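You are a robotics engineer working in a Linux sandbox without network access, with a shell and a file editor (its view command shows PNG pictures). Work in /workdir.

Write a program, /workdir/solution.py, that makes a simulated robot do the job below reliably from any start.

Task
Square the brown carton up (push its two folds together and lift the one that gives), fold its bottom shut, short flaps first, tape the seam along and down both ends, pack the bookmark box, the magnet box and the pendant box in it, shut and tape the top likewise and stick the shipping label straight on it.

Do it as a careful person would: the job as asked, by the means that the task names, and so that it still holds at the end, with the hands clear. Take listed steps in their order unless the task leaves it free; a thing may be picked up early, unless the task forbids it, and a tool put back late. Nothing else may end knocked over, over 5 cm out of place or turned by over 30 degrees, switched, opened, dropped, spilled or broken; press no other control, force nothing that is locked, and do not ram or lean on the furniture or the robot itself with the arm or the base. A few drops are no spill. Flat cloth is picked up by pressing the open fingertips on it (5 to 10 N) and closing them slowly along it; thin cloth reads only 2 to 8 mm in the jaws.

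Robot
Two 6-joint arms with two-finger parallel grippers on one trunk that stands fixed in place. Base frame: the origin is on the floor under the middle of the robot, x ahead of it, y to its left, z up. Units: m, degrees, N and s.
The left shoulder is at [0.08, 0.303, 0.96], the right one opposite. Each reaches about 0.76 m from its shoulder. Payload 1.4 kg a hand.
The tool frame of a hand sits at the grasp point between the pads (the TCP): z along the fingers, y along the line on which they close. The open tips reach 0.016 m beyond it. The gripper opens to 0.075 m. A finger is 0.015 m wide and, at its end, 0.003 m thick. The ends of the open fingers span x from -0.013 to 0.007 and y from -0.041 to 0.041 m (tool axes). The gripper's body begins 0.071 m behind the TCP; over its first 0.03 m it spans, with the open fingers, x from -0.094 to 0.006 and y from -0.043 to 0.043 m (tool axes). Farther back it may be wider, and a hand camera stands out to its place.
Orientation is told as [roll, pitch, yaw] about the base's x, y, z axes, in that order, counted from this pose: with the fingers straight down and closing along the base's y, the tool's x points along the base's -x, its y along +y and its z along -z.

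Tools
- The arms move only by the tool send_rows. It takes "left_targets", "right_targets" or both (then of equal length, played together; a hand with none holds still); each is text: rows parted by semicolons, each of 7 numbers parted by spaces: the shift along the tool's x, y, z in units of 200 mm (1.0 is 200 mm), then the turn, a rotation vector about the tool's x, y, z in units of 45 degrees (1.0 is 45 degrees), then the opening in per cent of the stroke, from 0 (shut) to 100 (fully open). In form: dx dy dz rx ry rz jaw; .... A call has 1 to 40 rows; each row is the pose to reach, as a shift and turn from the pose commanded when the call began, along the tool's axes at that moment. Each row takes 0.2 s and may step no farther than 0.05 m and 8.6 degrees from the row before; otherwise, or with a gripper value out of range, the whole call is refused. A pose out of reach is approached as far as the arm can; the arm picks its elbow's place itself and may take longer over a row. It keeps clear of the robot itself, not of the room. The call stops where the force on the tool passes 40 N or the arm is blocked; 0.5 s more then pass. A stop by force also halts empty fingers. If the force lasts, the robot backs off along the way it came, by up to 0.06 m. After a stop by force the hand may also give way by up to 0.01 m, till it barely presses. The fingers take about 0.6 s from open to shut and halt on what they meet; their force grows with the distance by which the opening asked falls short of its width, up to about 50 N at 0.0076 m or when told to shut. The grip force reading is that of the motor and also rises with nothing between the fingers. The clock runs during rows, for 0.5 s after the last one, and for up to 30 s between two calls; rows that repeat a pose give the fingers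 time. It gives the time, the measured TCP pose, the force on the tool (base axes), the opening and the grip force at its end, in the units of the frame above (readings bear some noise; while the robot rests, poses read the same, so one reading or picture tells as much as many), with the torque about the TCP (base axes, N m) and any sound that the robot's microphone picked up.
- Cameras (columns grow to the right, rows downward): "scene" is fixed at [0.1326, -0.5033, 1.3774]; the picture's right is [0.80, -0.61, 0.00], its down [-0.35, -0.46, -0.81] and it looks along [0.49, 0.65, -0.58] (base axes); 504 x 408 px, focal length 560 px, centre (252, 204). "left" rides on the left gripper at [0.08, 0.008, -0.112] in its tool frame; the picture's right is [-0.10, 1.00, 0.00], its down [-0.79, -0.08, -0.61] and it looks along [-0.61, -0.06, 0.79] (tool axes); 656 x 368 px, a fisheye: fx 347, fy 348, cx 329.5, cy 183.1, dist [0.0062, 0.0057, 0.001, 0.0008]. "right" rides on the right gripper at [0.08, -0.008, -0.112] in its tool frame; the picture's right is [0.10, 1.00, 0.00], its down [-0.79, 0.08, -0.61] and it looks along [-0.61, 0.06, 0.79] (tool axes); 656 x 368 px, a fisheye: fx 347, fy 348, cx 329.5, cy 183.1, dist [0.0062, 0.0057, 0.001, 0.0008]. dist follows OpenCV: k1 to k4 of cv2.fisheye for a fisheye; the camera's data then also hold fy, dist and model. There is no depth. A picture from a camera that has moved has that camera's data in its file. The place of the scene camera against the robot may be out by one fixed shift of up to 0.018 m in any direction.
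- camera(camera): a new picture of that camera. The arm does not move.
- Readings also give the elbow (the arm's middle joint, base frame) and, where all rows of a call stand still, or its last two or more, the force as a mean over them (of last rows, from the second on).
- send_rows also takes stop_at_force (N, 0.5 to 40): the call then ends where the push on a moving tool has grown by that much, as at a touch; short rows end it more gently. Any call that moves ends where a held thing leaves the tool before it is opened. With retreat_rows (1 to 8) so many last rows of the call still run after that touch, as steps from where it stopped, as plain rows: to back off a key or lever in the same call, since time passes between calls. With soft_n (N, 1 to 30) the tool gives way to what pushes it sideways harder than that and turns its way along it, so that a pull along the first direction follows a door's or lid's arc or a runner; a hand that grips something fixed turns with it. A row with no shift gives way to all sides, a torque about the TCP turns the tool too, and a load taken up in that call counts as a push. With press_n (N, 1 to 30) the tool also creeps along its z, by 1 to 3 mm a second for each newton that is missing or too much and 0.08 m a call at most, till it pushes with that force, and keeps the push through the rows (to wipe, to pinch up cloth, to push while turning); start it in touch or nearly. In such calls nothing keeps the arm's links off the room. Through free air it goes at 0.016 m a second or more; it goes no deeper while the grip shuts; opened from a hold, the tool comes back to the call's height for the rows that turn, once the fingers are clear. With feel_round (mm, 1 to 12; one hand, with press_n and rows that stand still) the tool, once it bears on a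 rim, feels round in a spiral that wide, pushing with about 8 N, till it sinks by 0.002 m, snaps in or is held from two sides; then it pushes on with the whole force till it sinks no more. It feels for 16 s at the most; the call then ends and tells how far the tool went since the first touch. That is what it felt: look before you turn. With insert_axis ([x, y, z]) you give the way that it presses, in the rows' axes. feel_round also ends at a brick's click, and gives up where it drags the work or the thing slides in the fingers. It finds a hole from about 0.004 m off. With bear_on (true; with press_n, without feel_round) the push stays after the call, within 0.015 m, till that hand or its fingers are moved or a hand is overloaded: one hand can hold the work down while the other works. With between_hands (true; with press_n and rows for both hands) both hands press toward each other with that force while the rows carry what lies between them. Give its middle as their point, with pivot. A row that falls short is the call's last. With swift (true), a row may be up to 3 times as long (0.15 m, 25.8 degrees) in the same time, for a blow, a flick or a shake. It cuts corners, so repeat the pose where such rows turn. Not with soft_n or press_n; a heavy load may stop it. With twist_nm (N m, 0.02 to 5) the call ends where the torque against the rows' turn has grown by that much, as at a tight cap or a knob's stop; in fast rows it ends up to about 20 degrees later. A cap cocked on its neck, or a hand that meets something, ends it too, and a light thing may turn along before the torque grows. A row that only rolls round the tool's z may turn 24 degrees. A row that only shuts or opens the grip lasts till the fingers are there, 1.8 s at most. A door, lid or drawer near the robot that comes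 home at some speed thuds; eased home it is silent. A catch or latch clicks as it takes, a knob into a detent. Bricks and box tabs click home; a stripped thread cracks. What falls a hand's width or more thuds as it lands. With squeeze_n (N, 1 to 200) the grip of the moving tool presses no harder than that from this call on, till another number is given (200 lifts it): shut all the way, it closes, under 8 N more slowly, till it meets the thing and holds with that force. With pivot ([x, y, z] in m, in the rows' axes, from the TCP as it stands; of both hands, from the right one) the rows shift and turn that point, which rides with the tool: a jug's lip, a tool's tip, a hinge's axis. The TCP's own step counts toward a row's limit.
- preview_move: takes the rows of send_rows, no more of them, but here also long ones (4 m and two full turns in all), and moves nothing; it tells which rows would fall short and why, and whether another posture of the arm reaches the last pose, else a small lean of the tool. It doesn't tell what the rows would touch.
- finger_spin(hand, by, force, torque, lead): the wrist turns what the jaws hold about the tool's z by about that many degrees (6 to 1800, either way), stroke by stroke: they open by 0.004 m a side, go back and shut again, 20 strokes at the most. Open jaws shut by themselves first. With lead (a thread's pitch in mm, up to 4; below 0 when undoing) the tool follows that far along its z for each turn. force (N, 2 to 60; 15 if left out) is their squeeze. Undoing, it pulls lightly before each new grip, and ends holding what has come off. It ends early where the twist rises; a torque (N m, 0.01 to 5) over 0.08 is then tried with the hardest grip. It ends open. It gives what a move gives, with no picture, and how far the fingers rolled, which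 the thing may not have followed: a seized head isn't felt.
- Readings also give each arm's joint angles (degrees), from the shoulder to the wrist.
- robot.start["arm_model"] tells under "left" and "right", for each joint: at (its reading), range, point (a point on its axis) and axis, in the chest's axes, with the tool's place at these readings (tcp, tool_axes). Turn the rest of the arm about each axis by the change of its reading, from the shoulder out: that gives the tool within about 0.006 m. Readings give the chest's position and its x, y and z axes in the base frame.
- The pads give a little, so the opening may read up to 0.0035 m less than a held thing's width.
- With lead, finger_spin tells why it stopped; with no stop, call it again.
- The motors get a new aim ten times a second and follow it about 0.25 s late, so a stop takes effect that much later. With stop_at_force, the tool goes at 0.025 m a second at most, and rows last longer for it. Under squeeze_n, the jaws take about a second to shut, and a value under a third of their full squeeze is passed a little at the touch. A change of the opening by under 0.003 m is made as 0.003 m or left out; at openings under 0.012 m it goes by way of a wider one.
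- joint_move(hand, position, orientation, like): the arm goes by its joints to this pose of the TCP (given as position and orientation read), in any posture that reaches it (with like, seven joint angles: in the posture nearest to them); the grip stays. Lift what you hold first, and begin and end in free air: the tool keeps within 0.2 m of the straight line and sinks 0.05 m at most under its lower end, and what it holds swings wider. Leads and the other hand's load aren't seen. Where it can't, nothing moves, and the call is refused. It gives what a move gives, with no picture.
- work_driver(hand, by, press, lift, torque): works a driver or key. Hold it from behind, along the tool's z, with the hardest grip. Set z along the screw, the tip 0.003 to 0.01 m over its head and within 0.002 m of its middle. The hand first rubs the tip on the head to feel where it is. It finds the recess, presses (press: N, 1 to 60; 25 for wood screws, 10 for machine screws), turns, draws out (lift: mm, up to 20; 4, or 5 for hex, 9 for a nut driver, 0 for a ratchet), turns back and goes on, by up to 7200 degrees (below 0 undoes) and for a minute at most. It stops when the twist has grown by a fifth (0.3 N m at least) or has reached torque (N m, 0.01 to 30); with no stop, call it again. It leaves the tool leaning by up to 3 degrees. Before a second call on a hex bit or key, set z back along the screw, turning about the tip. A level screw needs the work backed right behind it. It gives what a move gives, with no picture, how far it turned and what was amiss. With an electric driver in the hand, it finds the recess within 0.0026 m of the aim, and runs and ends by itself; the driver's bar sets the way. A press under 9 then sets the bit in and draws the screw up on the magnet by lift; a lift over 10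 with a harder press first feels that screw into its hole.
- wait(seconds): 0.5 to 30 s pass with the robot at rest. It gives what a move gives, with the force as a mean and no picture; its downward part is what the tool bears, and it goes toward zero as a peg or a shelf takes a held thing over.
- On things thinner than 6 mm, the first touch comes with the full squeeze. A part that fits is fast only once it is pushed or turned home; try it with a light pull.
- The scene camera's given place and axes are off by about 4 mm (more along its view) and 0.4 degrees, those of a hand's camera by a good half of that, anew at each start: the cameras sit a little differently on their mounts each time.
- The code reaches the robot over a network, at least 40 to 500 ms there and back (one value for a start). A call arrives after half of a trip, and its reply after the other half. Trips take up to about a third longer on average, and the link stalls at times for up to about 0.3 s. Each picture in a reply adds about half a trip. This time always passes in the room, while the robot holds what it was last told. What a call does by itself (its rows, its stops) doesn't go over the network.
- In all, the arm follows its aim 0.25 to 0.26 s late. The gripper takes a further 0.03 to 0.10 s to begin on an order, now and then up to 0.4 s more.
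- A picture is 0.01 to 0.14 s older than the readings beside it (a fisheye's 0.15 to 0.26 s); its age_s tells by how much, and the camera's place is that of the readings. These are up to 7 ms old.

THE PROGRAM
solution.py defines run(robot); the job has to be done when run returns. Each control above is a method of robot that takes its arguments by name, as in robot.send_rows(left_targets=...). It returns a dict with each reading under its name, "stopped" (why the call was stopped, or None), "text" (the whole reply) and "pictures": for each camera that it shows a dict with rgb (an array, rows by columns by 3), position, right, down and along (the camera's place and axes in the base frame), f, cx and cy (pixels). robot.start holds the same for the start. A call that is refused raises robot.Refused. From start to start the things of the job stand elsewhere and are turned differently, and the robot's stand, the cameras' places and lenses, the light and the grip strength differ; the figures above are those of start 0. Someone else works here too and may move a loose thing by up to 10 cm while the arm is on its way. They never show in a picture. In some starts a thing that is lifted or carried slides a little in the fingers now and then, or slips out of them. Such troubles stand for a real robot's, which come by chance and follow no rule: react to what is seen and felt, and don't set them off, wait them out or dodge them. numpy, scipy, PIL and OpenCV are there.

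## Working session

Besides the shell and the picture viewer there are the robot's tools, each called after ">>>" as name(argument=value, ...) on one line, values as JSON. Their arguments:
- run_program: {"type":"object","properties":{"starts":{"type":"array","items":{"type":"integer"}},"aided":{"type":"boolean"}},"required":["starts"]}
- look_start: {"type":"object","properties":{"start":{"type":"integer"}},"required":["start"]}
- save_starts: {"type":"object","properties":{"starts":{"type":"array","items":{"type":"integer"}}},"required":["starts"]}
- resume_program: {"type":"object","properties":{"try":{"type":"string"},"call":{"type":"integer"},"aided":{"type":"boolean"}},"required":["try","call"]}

Start 0 reads:
t: 0.0
left_position: [0.3077, 0.3519, 1.0124]
left_orientation: [0.4, -0.1, -0.3]
left_force: [0.4, -0.4, -0.3]
left_torque: [0.0, 0.05, 0.02]
left_opening: 0.075
left_gripper_force: 0.0
left_joint angles: [-9.8, 5.4, 0.0, 91.6, 82.9, 90.4, -10.2]
left_elbow: [0.1042, 0.3079, 1.223]
right_position: [0.2707, 0.0355, 0.9562]
right_orientation: [0.5, 0.2, 0.2]
right_force: [-0.1, 0.1, -0.8]
right_torque: [0.0, -0.02, -0.04]
right_opening: 0.075
right_gripper_force: 0.0
right_joint angles: [52.6, 34.1, 0.0, 65.5, 80.0, 89.5, 52.4]
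right_elbow: [0.1621, -0.1661, 1.1781]
chest position: [-0.0001, -0.0001, 0.9601]
chest axes: [[1.0, -0.0002, 0.0], [0.0002, 1.0, 0.0], [0.0, 0.0, 1.0]]
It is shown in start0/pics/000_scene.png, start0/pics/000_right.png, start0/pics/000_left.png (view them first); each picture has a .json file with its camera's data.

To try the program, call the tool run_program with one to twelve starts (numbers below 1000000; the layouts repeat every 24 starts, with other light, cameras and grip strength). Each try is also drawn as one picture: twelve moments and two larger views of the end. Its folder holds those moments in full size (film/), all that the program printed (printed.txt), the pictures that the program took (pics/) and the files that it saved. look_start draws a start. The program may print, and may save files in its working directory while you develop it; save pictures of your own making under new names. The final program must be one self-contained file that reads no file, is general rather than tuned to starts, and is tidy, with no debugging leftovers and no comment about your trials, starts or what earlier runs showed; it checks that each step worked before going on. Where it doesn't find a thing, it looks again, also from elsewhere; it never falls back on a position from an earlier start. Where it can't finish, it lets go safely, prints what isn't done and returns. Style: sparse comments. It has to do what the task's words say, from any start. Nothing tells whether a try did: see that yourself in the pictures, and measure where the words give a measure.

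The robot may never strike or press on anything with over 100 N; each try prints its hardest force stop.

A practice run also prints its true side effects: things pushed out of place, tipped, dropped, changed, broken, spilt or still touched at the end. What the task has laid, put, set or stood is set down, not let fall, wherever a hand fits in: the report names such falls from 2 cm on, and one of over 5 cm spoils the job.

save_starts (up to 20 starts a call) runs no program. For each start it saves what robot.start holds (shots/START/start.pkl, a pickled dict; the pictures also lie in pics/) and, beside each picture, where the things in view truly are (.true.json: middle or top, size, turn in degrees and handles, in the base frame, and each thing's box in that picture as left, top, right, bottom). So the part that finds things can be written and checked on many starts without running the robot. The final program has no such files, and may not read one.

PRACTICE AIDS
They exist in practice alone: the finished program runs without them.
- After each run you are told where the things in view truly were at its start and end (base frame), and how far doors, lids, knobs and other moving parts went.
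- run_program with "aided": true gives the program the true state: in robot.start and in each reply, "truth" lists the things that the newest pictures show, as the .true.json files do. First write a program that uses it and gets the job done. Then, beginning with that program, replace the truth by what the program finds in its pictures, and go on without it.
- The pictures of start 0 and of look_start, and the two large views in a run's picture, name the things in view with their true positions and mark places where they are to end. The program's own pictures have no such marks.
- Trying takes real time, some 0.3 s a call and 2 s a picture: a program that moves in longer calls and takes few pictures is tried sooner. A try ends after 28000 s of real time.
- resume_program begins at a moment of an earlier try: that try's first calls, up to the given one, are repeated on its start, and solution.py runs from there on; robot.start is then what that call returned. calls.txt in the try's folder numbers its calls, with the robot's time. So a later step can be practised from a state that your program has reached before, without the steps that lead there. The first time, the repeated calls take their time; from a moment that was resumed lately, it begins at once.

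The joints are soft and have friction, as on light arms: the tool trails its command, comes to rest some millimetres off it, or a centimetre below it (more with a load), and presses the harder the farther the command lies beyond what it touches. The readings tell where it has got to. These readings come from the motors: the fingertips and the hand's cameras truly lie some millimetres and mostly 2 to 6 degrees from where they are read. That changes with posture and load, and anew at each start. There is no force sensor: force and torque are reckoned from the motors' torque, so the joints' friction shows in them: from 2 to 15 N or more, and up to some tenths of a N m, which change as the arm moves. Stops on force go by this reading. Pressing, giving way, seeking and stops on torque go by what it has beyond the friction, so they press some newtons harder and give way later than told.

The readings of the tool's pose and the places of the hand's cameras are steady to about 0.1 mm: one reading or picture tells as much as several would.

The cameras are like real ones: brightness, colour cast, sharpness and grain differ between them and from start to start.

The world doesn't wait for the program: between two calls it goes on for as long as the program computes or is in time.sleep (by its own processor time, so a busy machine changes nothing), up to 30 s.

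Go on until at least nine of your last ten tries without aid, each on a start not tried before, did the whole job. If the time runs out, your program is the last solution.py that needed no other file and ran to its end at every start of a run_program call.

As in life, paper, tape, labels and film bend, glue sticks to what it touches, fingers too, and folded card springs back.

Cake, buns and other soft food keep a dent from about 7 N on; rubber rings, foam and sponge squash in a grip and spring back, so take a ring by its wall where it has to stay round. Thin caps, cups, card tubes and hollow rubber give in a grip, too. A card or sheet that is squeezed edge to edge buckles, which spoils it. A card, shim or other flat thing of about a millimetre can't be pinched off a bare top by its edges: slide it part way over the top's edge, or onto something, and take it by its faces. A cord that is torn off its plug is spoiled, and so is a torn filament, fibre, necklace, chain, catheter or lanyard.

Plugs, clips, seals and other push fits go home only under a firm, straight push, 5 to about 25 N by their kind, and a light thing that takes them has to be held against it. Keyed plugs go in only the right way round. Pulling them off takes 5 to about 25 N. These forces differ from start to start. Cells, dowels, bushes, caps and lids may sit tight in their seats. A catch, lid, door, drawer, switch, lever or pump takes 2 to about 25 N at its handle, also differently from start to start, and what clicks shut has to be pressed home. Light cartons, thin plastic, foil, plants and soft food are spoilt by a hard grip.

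```bash
cd /workdir; ls -laR . | head -50; for f in start0/pics/*.json; do echo $f; cat $f; echo; done; nproc; free -g; python3 -V
```

```text
.:
total 16
drwxr-xr-x  4 agent agent 4096 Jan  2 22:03 .
drwxr-xr-x 22 root  root  4096 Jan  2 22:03 ..
drwxr-xr-x  2 agent agent 4096 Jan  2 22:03 pics
drwxr-xr-x  3 agent agent 4096 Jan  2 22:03 start0

./pics:
total 8
drwxr-xr-x 2 agent agent 4096 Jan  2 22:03 .
drwxr-xr-x 4 agent agent 4096 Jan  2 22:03 ..

./start0:
total 12
drwxr-xr-x 3 agent agent 4096 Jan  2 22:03 .
drwxr-xr-x 4 agent agent 4096 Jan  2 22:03 ..
drwxr-xr-x 2 agent agent 4096 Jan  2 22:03 pics

./start0/pics:
total 1004
drwxr-xr-x 2 agent agent   4096 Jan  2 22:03 .
drwxr-xr-x 3 agent agent   4096 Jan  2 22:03 ..
-rw-r--r-- 1 agent agent    271 Jan  1  1970 000_left.json
-rw-r--r-- 1 agent agent 349182 Jan  1  1970 000_left.png
-rw-r--r-- 1 agent agent    270 Jan  1  1970 000_right.json
-rw-r--r-- 1 agent agent 308497 Jan  1  1970 000_right.png
-rw-r--r-- 1 agent agent    199 Jan  1  1970 000_scene.json
-rw-r--r-- 1 agent agent 343737 Jan  1  1970 000_scene.png
start0/pics/000_left.json
{"position": [0.2277, 0.3591, 1.1236], "right": [0.1048, 0.9945, 0.0058], "down": [0.7862, -0.0863, 0.6119], "along": [0.609, -0.0595, -0.791], "f": 347.0, "cx": 329.5, "cy": 183.1, "fy": 348.0, "dist": [0.0062, 0.0057, 0.001, 0.0008], "model": "fisheye", "age_s": 0.192}
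start0/pics/000_right.json
{"position": [0.1914, 0.0254, 1.0678], "right": [-0.0998, 0.995, 0.0086], "down": [0.7898, 0.074, 0.6089], "along": [0.6052, 0.0676, -0.7932], "f": 347.0, "cx": 329.5, "cy": 183.1, "fy": 348.0, "dist": [0.0062, 0.0057, 0.001, 0.0008], "model": "fisheye", "age_s": 0.184}
start0/pics/000_scene.json
{"position": [0.1326, -0.5033, 1.3774], "right": [0.7961, -0.6052, 0.0], "down": [-0.3533, -0.4648, -0.8119], "along": [0.4913, 0.6463, -0.5838], "f": 560.5, "cx": 252.0, "cy": 204.0, "age_s": 0.101}
2
               total        used        free      shared  buff/cache   available
Mem:               3           0           3           0           0           3
Swap:              0           0           0
Python 3.13.15
```

View /workdir/start0/pics/000_scene.png

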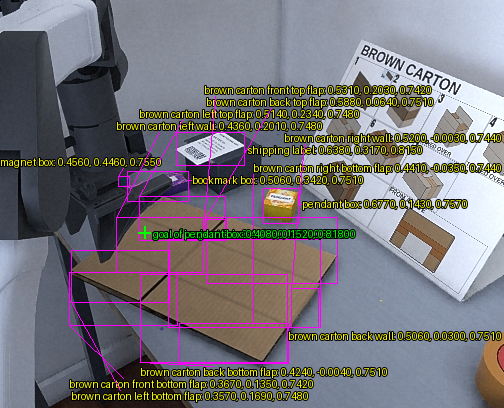

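View /workdir/start0/pics/000_right.png

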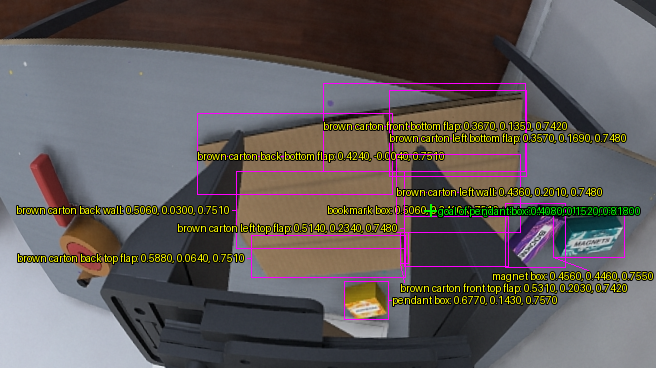

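View /workdir/start0/pics/000_left.png

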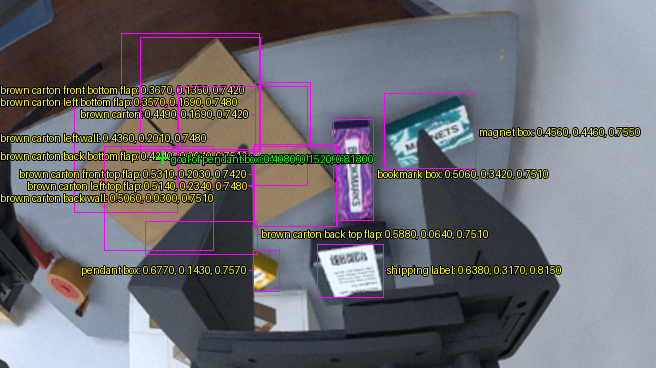

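>>> save_starts(starts=[0,1,2,3,4,5,6,7,8,9,10,11,12,13,14,15,16,17,18,19])

```text
shots/0: start.pkl, pics/000_scene.true.json, pics/000_right.true.json, pics/000_left.true.json
shots/1: start.pkl, pics/000_scene.true.json, pics/000_right.true.json, pics/000_left.true.json
shots/2: start.pkl, pics/000_scene.true.json, pics/000_right.true.json, pics/000_left.true.json
shots/3: start.pkl, pics/000_scene.true.json, pics/000_right.true.json, pics/000_left.true.json
shots/4: start.pkl, pics/000_scene.true.json, pics/000_right.true.json, pics/000_left.true.json
shots/5: start.pkl, pics/000_scene.true.json, pics/000_right.true.json, pics/000_left.true.json
shots/6: start.pkl, pics/000_scene.true.json, pics/000_right.true.json, pics/000_left.true.json
shots/7: start.pkl, pics/000_scene.true.json, pics/000_right.true.json, pics/000_left.true.json
shots/8: start.pkl, pics/000_scene.true.json, pics/000_right.true.json, pics/000_left.true.json
shots/9: start.pkl, pics/000_scene.true.json, pics/000_right.true.json, pics/000_left.true.json
shots/10: start.pkl, pics/000_scene.true.json, pics/000_right.true.json, pics/000_left.true.json
shots/11: start.pkl, pics/000_scene.true.json, pics/000_right.true.json, pics/000_left.true.json
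shots/12: start.pkl, pics/000_scene.true.json, pics/000_right.true.json, pics/000_left.true.json
shots/13: start.pkl, pics/000_scene.true.json, pics/000_right.true.json, pics/000_left.true.json
shots/14: start.pkl, pics/000_scene.true.json, pics/000_right.true.json, pics/000_left.true.json
shots/15: start.pkl, pics/000_scene.true.json, pics/000_right.true.json, pics/000_left.true.json
shots/16: start.pkl, pics/000_scene.true.json, pics/000_right.true.json, pics/000_left.true.json
shots/17: start.pkl, pics/000_scene.true.json, pics/000_right.true.json, pics/000_left.true.json
shots/18: start.pkl, pics/000_scene.true.json, pics/000_right.true.json, pics/000_left.true.json
shots/19: start.pkl, pics/000_scene.true.json, pics/000_right.true.json, pics/000_left.true.json
```

```bash
cd /workdir; ls -R shots/0; cat shots/0/pics/000_scene.true.json; echo; python3 -c "
import pickle,pprint
d=pickle.load(open('shots/0/start.pkl','rb'))
for k,v in d.items():
    if k=='pictures':
        for c,p in v.items():
            print(c,{a:(b if a!='rgb' else b.shape) for a,b in p.items()})
    else: print(k,':',v)
"
```

```text
shots/0:
pics
start.pkl

shots/0/pics:
000_left.json
000_left.png
000_left.true.json
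000_right.json
000_right.png
000_right.true.json
000_scene.json
000_scene.png
000_scene.true.json
{"time_s": 0.0, "things": [{"name": "brown carton", "centre": [0.449, 0.169, 0.742], "size": [0.22, 0.101, 0.004], "yaw": -68.0, "tilt": 0, "foot_top_z": [0.74, 0.743]}, {"name": "bookmark box", "centre": [0.506, 0.342, 0.751], "size": [0.15, 0.045, 0.022], "yaw": -5.0, "tilt": 0, "foot_top_z": [0.74, 0.762], "box": [127, 171, 188, 201]}, {"name": "brown carton inside", "top": [0.408, 0.152, 0.818], "size": [0.208, 0.138], "yaw": -68.0}, {"name": "magnet box", "centre": [0.456, 0.446, 0.755], "size": [0.1, 0.052, 0.03], "yaw": 106.0, "tilt": 0, "foot_top_z": [0.74, 0.77], "box": [118, 176, 129, 186]}, {"name": "pendant box", "centre": [0.677, 0.143, 0.757], "size": [0.054, 0.054, 0.034], "yaw": -54.0, "tilt": 0, "foot_top_z": [0.74, 0.774], "box": [263, 188, 298, 223]}, {"name": "shipping label", "centre": [0.638, 0.317, 0.815], "size": [0.076, 0.114, 0.0], "yaw": -88.0, "tilt": 0, "foot_top_z": [0.814, 0.816], "box": [176, 132, 244, 165]}, {"name": "brown carton back bottom flap", "centre": [0.424, -0.004, 0.751], "handles": [[0.41, -0.048, 0.751]], "moves": "turns", "axis": [0.38, -0.93, 0.0], "pivot": [0.459, 0.011, 0.751], "now": 0.0, "shut_open": [90.0, 0.0], "box": [140, 274, 287, 362]}, {"name": "brown carton front bottom flap", "centre": [0.367, 0.135, 0.742], "handles": [[0.326, 0.157, 0.742]], "moves": "turns", "axis": [-0.38, 0.93, 0.0], "pivot": [0.402, 0.15, 0.742], "now": 0.0, "shut_open": [90.0, 0.0], "box": [69, 272, 177, 325]}, {"name": "brown carton left bottom flap", "centre": [0.357, 0.169, 0.748], "handles": [[0.339, 0.136, 0.749]], "moves": "turns", "axis": [0.38, -0.92, 0.03], "pivot": [0.393, 0.184, 0.748], "now": 0.0, "shut_open": [90.0, 0.0], "box":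 [71, 250, 169, 302]}, {"name": "brown carton right bottom flap", "centre": [0.441, -0.035, 0.744], "handles": [[0.404, -0.024, 0.744]], "moves": "turns", "axis": [-0.38, 0.92, -0.03], "pivot": [0.476, -0.02, 0.744], "now": -0.0, "shut_open": [90.0, 0.0], "box": [179, 323, 288, 363]}, {"name": "brown carton back wall", "centre": [0.506, 0.03, 0.751], "moves": "turns", "axis": [-0.93, -0.38, 0.0], "pivot": [0.548, -0.072, 0.749], "now": 178.0, "shut_open": [90.0, 0.0], "box": [168, 239, 320, 327]}, {"name": "brown carton left wall", "centre": [0.436, 0.201, 0.748], "moves": "turns", "axis": [-0.93, -0.38, 0.0], "pivot": [0.464, 0.132, 0.749], "now": 2.0, "shut_open": [90.0, 0.0], "box": [116, 217, 202, 272]}, {"name": "brown carton right wall", "centre": [0.52, -0.003, 0.744], "moves": "turns", "axis": [-0.93, -0.38, 0.0], "pivot": [0.491, 0.067, 0.743], "now": 2.0, "shut_open": [90.0, 0.0], "box": [291, 288, 318, 327]}, {"name": "brown carton left top flap", "centre": [0.514, 0.234, 0.748], "handles": [[0.542, 0.245, 0.748]], "moves": "turns", "axis": [-0.38, 0.92, -0.03], "pivot": [0.479, 0.219, 0.748], "now": 0.0, "shut_open": [90.0, 0.0], "box": [139, 196, 225, 240]}, {"name": "brown carton back top flap", "centre": [0.588, 0.064, 0.751], "handles": [[0.616, 0.075, 0.751]], "moves": "turns", "axis": [-0.38, 0.93, 0.0], "pivot": [0.553, 0.049, 0.751], "now": 0.0, "shut_open": [90.0, 0.0], "box": [206, 217, 337, 283]}, {"name": "brown carton front top flap", "centre": [0.531, 0.203, 0.742], "handles": [[0.559, 0.214, 0.742]], "moves": "turns", "axis": [0.38, -0.93, 0.0], "pivot": [0.496, 0.188, 0.742], "now": 0.0, "shut_open": [90.0, 0.0], "box": [204, 219, 226, 239]}]}
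stopped : None
text : t: 0.0
left_position: [0.3077, 0.3519, 1.0124]
left_orientation: [0.4, -0.1, -0.3]
left_force: [0.4, -0.4, -0.3]
left_torque: [0.0, 0.05, 0.02]
left_opening: 0.075
left_gripper_force: 0.0
left_joint angles: [-9.8, 5.4, 0.0, 91.6, 82.9, 90.4, -10.2]
left_elbow: [0.1042, 0.3079, 1.223]
right_position: [0.2707, 0.0355, 0.9562]
right_orientation: [0.5, 0.2, 0.2]
right_force: [-0.1, 0.1, -0.8]
right_torque: [0.0, -0.02, -0.04]
right_opening: 0.075
right_gripper_force: 0.0
right_joint angles: [52.6, 34.1, 0.0, 65.5, 80.0, 89.5, 52.4]
right_elbow: [0.1621, -0.1661, 1.1781]
chest position: [-0.0001, -0.0001, 0.9601]
chest axes: [[1.0, -0.0002, 0.0], [0.0002, 1.0, 0.0], [0.0, 0.0, 1.0]]
t : 0.0
left_position : [0.3077, 0.3519, 1.0124]
left_orientation : [0.4, -0.1, -0.3]
left_force : [0.4, -0.4, -0.3]
left_torque : [0.0, 0.05, 0.02]
left_opening : 0.075
left_gripper_force : 0.0
left_joint angles : [-9.8, 5.4, 0.0, 91.6, 82.9, 90.4, -10.2]
left_elbow : [0.1042, 0.3079, 1.223]
right_position : [0.2707, 0.0355, 0.9562]
right_orientation : [0.5, 0.2, 0.2]
right_force : [-0.1, 0.1, -0.8]
right_torque : [0.0, -0.02, -0.04]
right_opening : 0.075
right_gripper_force : 0.0
right_joint angles : [52.6, 34.1, 0.0, 65.5, 80.0, 89.5, 52.4]
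right_elbow : [0.1621, -0.1661, 1.1781]
chest position : [-0.0001, -0.0001, 0.9601]
chest axes : [[1.0, -0.0002, 0.0], [0.0002, 1.0, 0.0], [0.0, 0.0, 1.0]]
scene {'position': array([ 0.1326, -0.5033,  1.3774]), 'right': array([ 0.7961, -0.6052,  0.    ]), 'down': array([-0.3533, -0.4648, -0.8119]), 'along': array([ 0.4913,  0.6463, -0.5838]), 'f': 560.5, 'cx': 252.0, 'cy': 204.0, 'age_s': 0.101, 'rgb': (408, 504, 3)}
right {'position': array([0.1914, 0.0254, 1.0678]), 'right': array([-0.0998,  0.995 ,  0.0086]), 'down': array([0.7898, 0.074 , 0.6089]), 'along': array([ 0.6052,  0.0676, -0.7932]), 'f': 347.0, 'cx': 329.5, 'cy': 183.1, 'fy': 348.0, 'dist': array([0.0062, 0.0057, 0.001 , 0.0008]), 'model': 'fisheye', 'age_s': 0.184, 'rgb': (368, 656, 3)}
left {'position': array([0.2277, 0.3591, 1.1236]), 'right': array([0.1048, 0.9945, 0.0058]), 'down': array([ 0.7862, -0.0863,  0.6119]), 'along': array([ 0.609 , -0.0595, -0.791 ]), 'f': 347.0, 'cx': 329.5, 'cy': 183.1, 'fy': 348.0, 'dist': array([0.0062, 0.0057, 0.001 , 0.0008]), 'model': 'fisheye', 'age_s': 0.192, 'rgb': (368, 656, 3)}
arm_model : {'left': {'at': [-9.84, 5.42, 0.0, 91.55, 82.85, 90.36, -10.17], 'range': [[-148.0, 173.0], [-88.0, 118.0], [0.0, 0.0], [2.0, 175.0], [-88.0, 88.0], [2.0, 178.0], [-118.0, 118.0]], 'point': [[0.06, 0.3, -0.0409], [0.0797, 0.3034, 0.0], [0.0797, 0.3034, 0.0], [0.1043, 0.3077, 0.2628], [0.3511, 0.3504, 0.2926], [0.3902, 0.3573, 0.2188], [0.3514, 0.3507, 0.1833]], 'axis': [[0.0, 0.0, -1.0], [-0.1708, 0.9853, 0.0], [0.0, 0.0, 0.0], [-0.1708, 0.9853, 0.0], [-0.1708, 0.9853, 0.0], [0.9853, 0.1708, 0.0031], [-0.0019, -0.0067, 1.0]], 'slides': [False, False, False, False, False, False, False], 'tcp': [0.3076, 0.3519, 0.0523], 'tool_axes': [[-1.0, 0.0058, -0.0019], [0.0058, 1.0, 0.0067],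 [0.0019, 0.0067, -1.0]]}, 'right': {'at': [52.62, 34.15, 0.0, 65.53, 80.02, 89.53, 52.41], 'range': [[-148.0, 173.0], [-88.0, 118.0], [0.0, 0.0], [2.0, 175.0], [-88.0, 88.0], [2.0, 178.0], [-118.0, 118.0]], 'point': [[0.06, -0.3, -0.0409], [0.0721, -0.2841, 0.0], [0.0721, -0.2841, 0.0], [0.1621, -0.1663, 0.2185], [0.3148, 0.0336, 0.2365], [0.3391, 0.0653, 0.1627], [0.315, 0.0342, 0.1272]], 'axis': [[0.0, 0.0, 1.0], [-0.7946, 0.6071, 0.0], [0.0, 0.0, 0.0], [-0.7946, 0.6071, 0.0], [-0.7946, 0.6071, 0.0], [-0.6071, -0.7946, -0.0054], [-0.0032, 0.0093, -1.0]], 'slides': [False, False, False, False, False, False, False], 'tcp': [0.2706, 0.0353, -0.0037], 'tool_axes': [[-1.0, -0.0037, 0.0031], [-0.0037, 1.0, 0.0093], [-0.0032, 0.0093, -1.0]]}}
```

>>> save_starts(starts=[20,21,22,23,24,25,26,27,28,29,30,31,32,33,34,35,36,37,38,39])

```text
shots/20: start.pkl, pics/000_scene.true.json, pics/000_right.true.json, pics/000_left.true.json
shots/21: start.pkl, pics/000_scene.true.json, pics/000_right.true.json, pics/000_left.true.json
shots/22: start.pkl, pics/000_scene.true.json, pics/000_right.true.json, pics/000_left.true.json
shots/23: start.pkl, pics/000_scene.true.json, pics/000_right.true.json, pics/000_left.true.json
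shots/24: start.pkl, pics/000_scene.true.json, pics/000_right.true.json, pics/000_left.true.json
shots/25: start.pkl, pics/000_scene.true.json, pics/000_right.true.json, pics/000_left.true.json
shots/26: start.pkl, pics/000_scene.true.json, pics/000_right.true.json, pics/000_left.true.json
shots/27: start.pkl, pics/000_scene.true.json, pics/000_right.true.json, pics/000_left.true.json
shots/28: start.pkl, pics/000_scene.true.json, pics/000_right.true.json, pics/000_left.true.json
shots/29: start.pkl, pics/000_scene.true.json, pics/000_right.true.json, pics/000_left.true.json
shots/30: start.pkl, pics/000_scene.true.json, pics/000_right.true.json, pics/000_left.true.json
shots/31: start.pkl, pics/000_scene.true.json, pics/000_right.true.json, pics/000_left.true.json
shots/32: start.pkl, pics/000_scene.true.json, pics/000_right.true.json, pics/000_left.true.json
shots/33: start.pkl, pics/000_scene.true.json, pics/000_right.true.json, pics/000_left.true.json
shots/34: start.pkl, pics/000_scene.true.json, pics/000_right.true.json, pics/000_left.true.json
shots/35: start.pkl, pics/000_scene.true.json, pics/000_right.true.json, pics/000_left.true.json
shots/36: start.pkl, pics/000_scene.true.json, pics/000_right.true.json, pics/000_left.true.json
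shots/37: start.pkl, pics/000_scene.true.json, pics/000_right.true.json, pics/000_left.true.json
shots/38: start.pkl, pics/000_scene.true.json, pics/000_right.true.json, pics/000_left.true.json
shots/39: start.pkl, pics/000_scene.true.json, pics/000_right.true.json, pics/000_left.true.json
```

```bash
cd /workdir; mkdir -p v; cat > mont.py <<'EOF'
import sys,cv2,numpy as np
def mont(files,cols,scale=1.0,out='v/m.png',labels=None):
    ims=[cv2.imread(f) if isinstance(f,str) else f for f in files]
    ims=[cv2.resize(i,None,fx=scale,fy=scale,interpolation=cv2.INTER_AREA if scale<1 else cv2.INTER_CUBIC) for i in ims]
    h=max(i.shape[0] for i in ims);w=max(i.shape[1] for i in ims)
    rows=(len(ims)+cols-1)//cols
    M=np.zeros((rows*h,cols*w,3),np.uint8)
    for k,i in enumerate(ims):
        M[k//cols*h:k//cols*h+i.shape[0],k%cols*w:k%cols*w+i.shape[1]]=i
        t=labels[k] if labels else (files[k].split('/')[-1][:-4] if isinstance(files[k],str) else str(k))
        cv2.putText(M,t,(k%cols*w+3,k//cols*h+14),0,0.45,(0,255,255),1)
    cv2.imwrite(out,M)
if __name__=='__main__':
    mont(sys.argv[3:],int(sys.argv[1]),float(sys.argv[2]))
EOF
python3 -c "
from mont import *
mont([f'shots/{i}/pics/000_scene.png' for i in range(12)],4,1.0,'v/a.png',[str(i) for i in range(12)])
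mont([f'shots/{i}/pics/000_scene.png' for i in range(12,24)],4,1.0,'v/b.png',[str(i) for i in range(12,24)])
mont(['shots/0/pics/000_scene.png'],1,3,'v/c.png')
"
```

```text
(no output)
```

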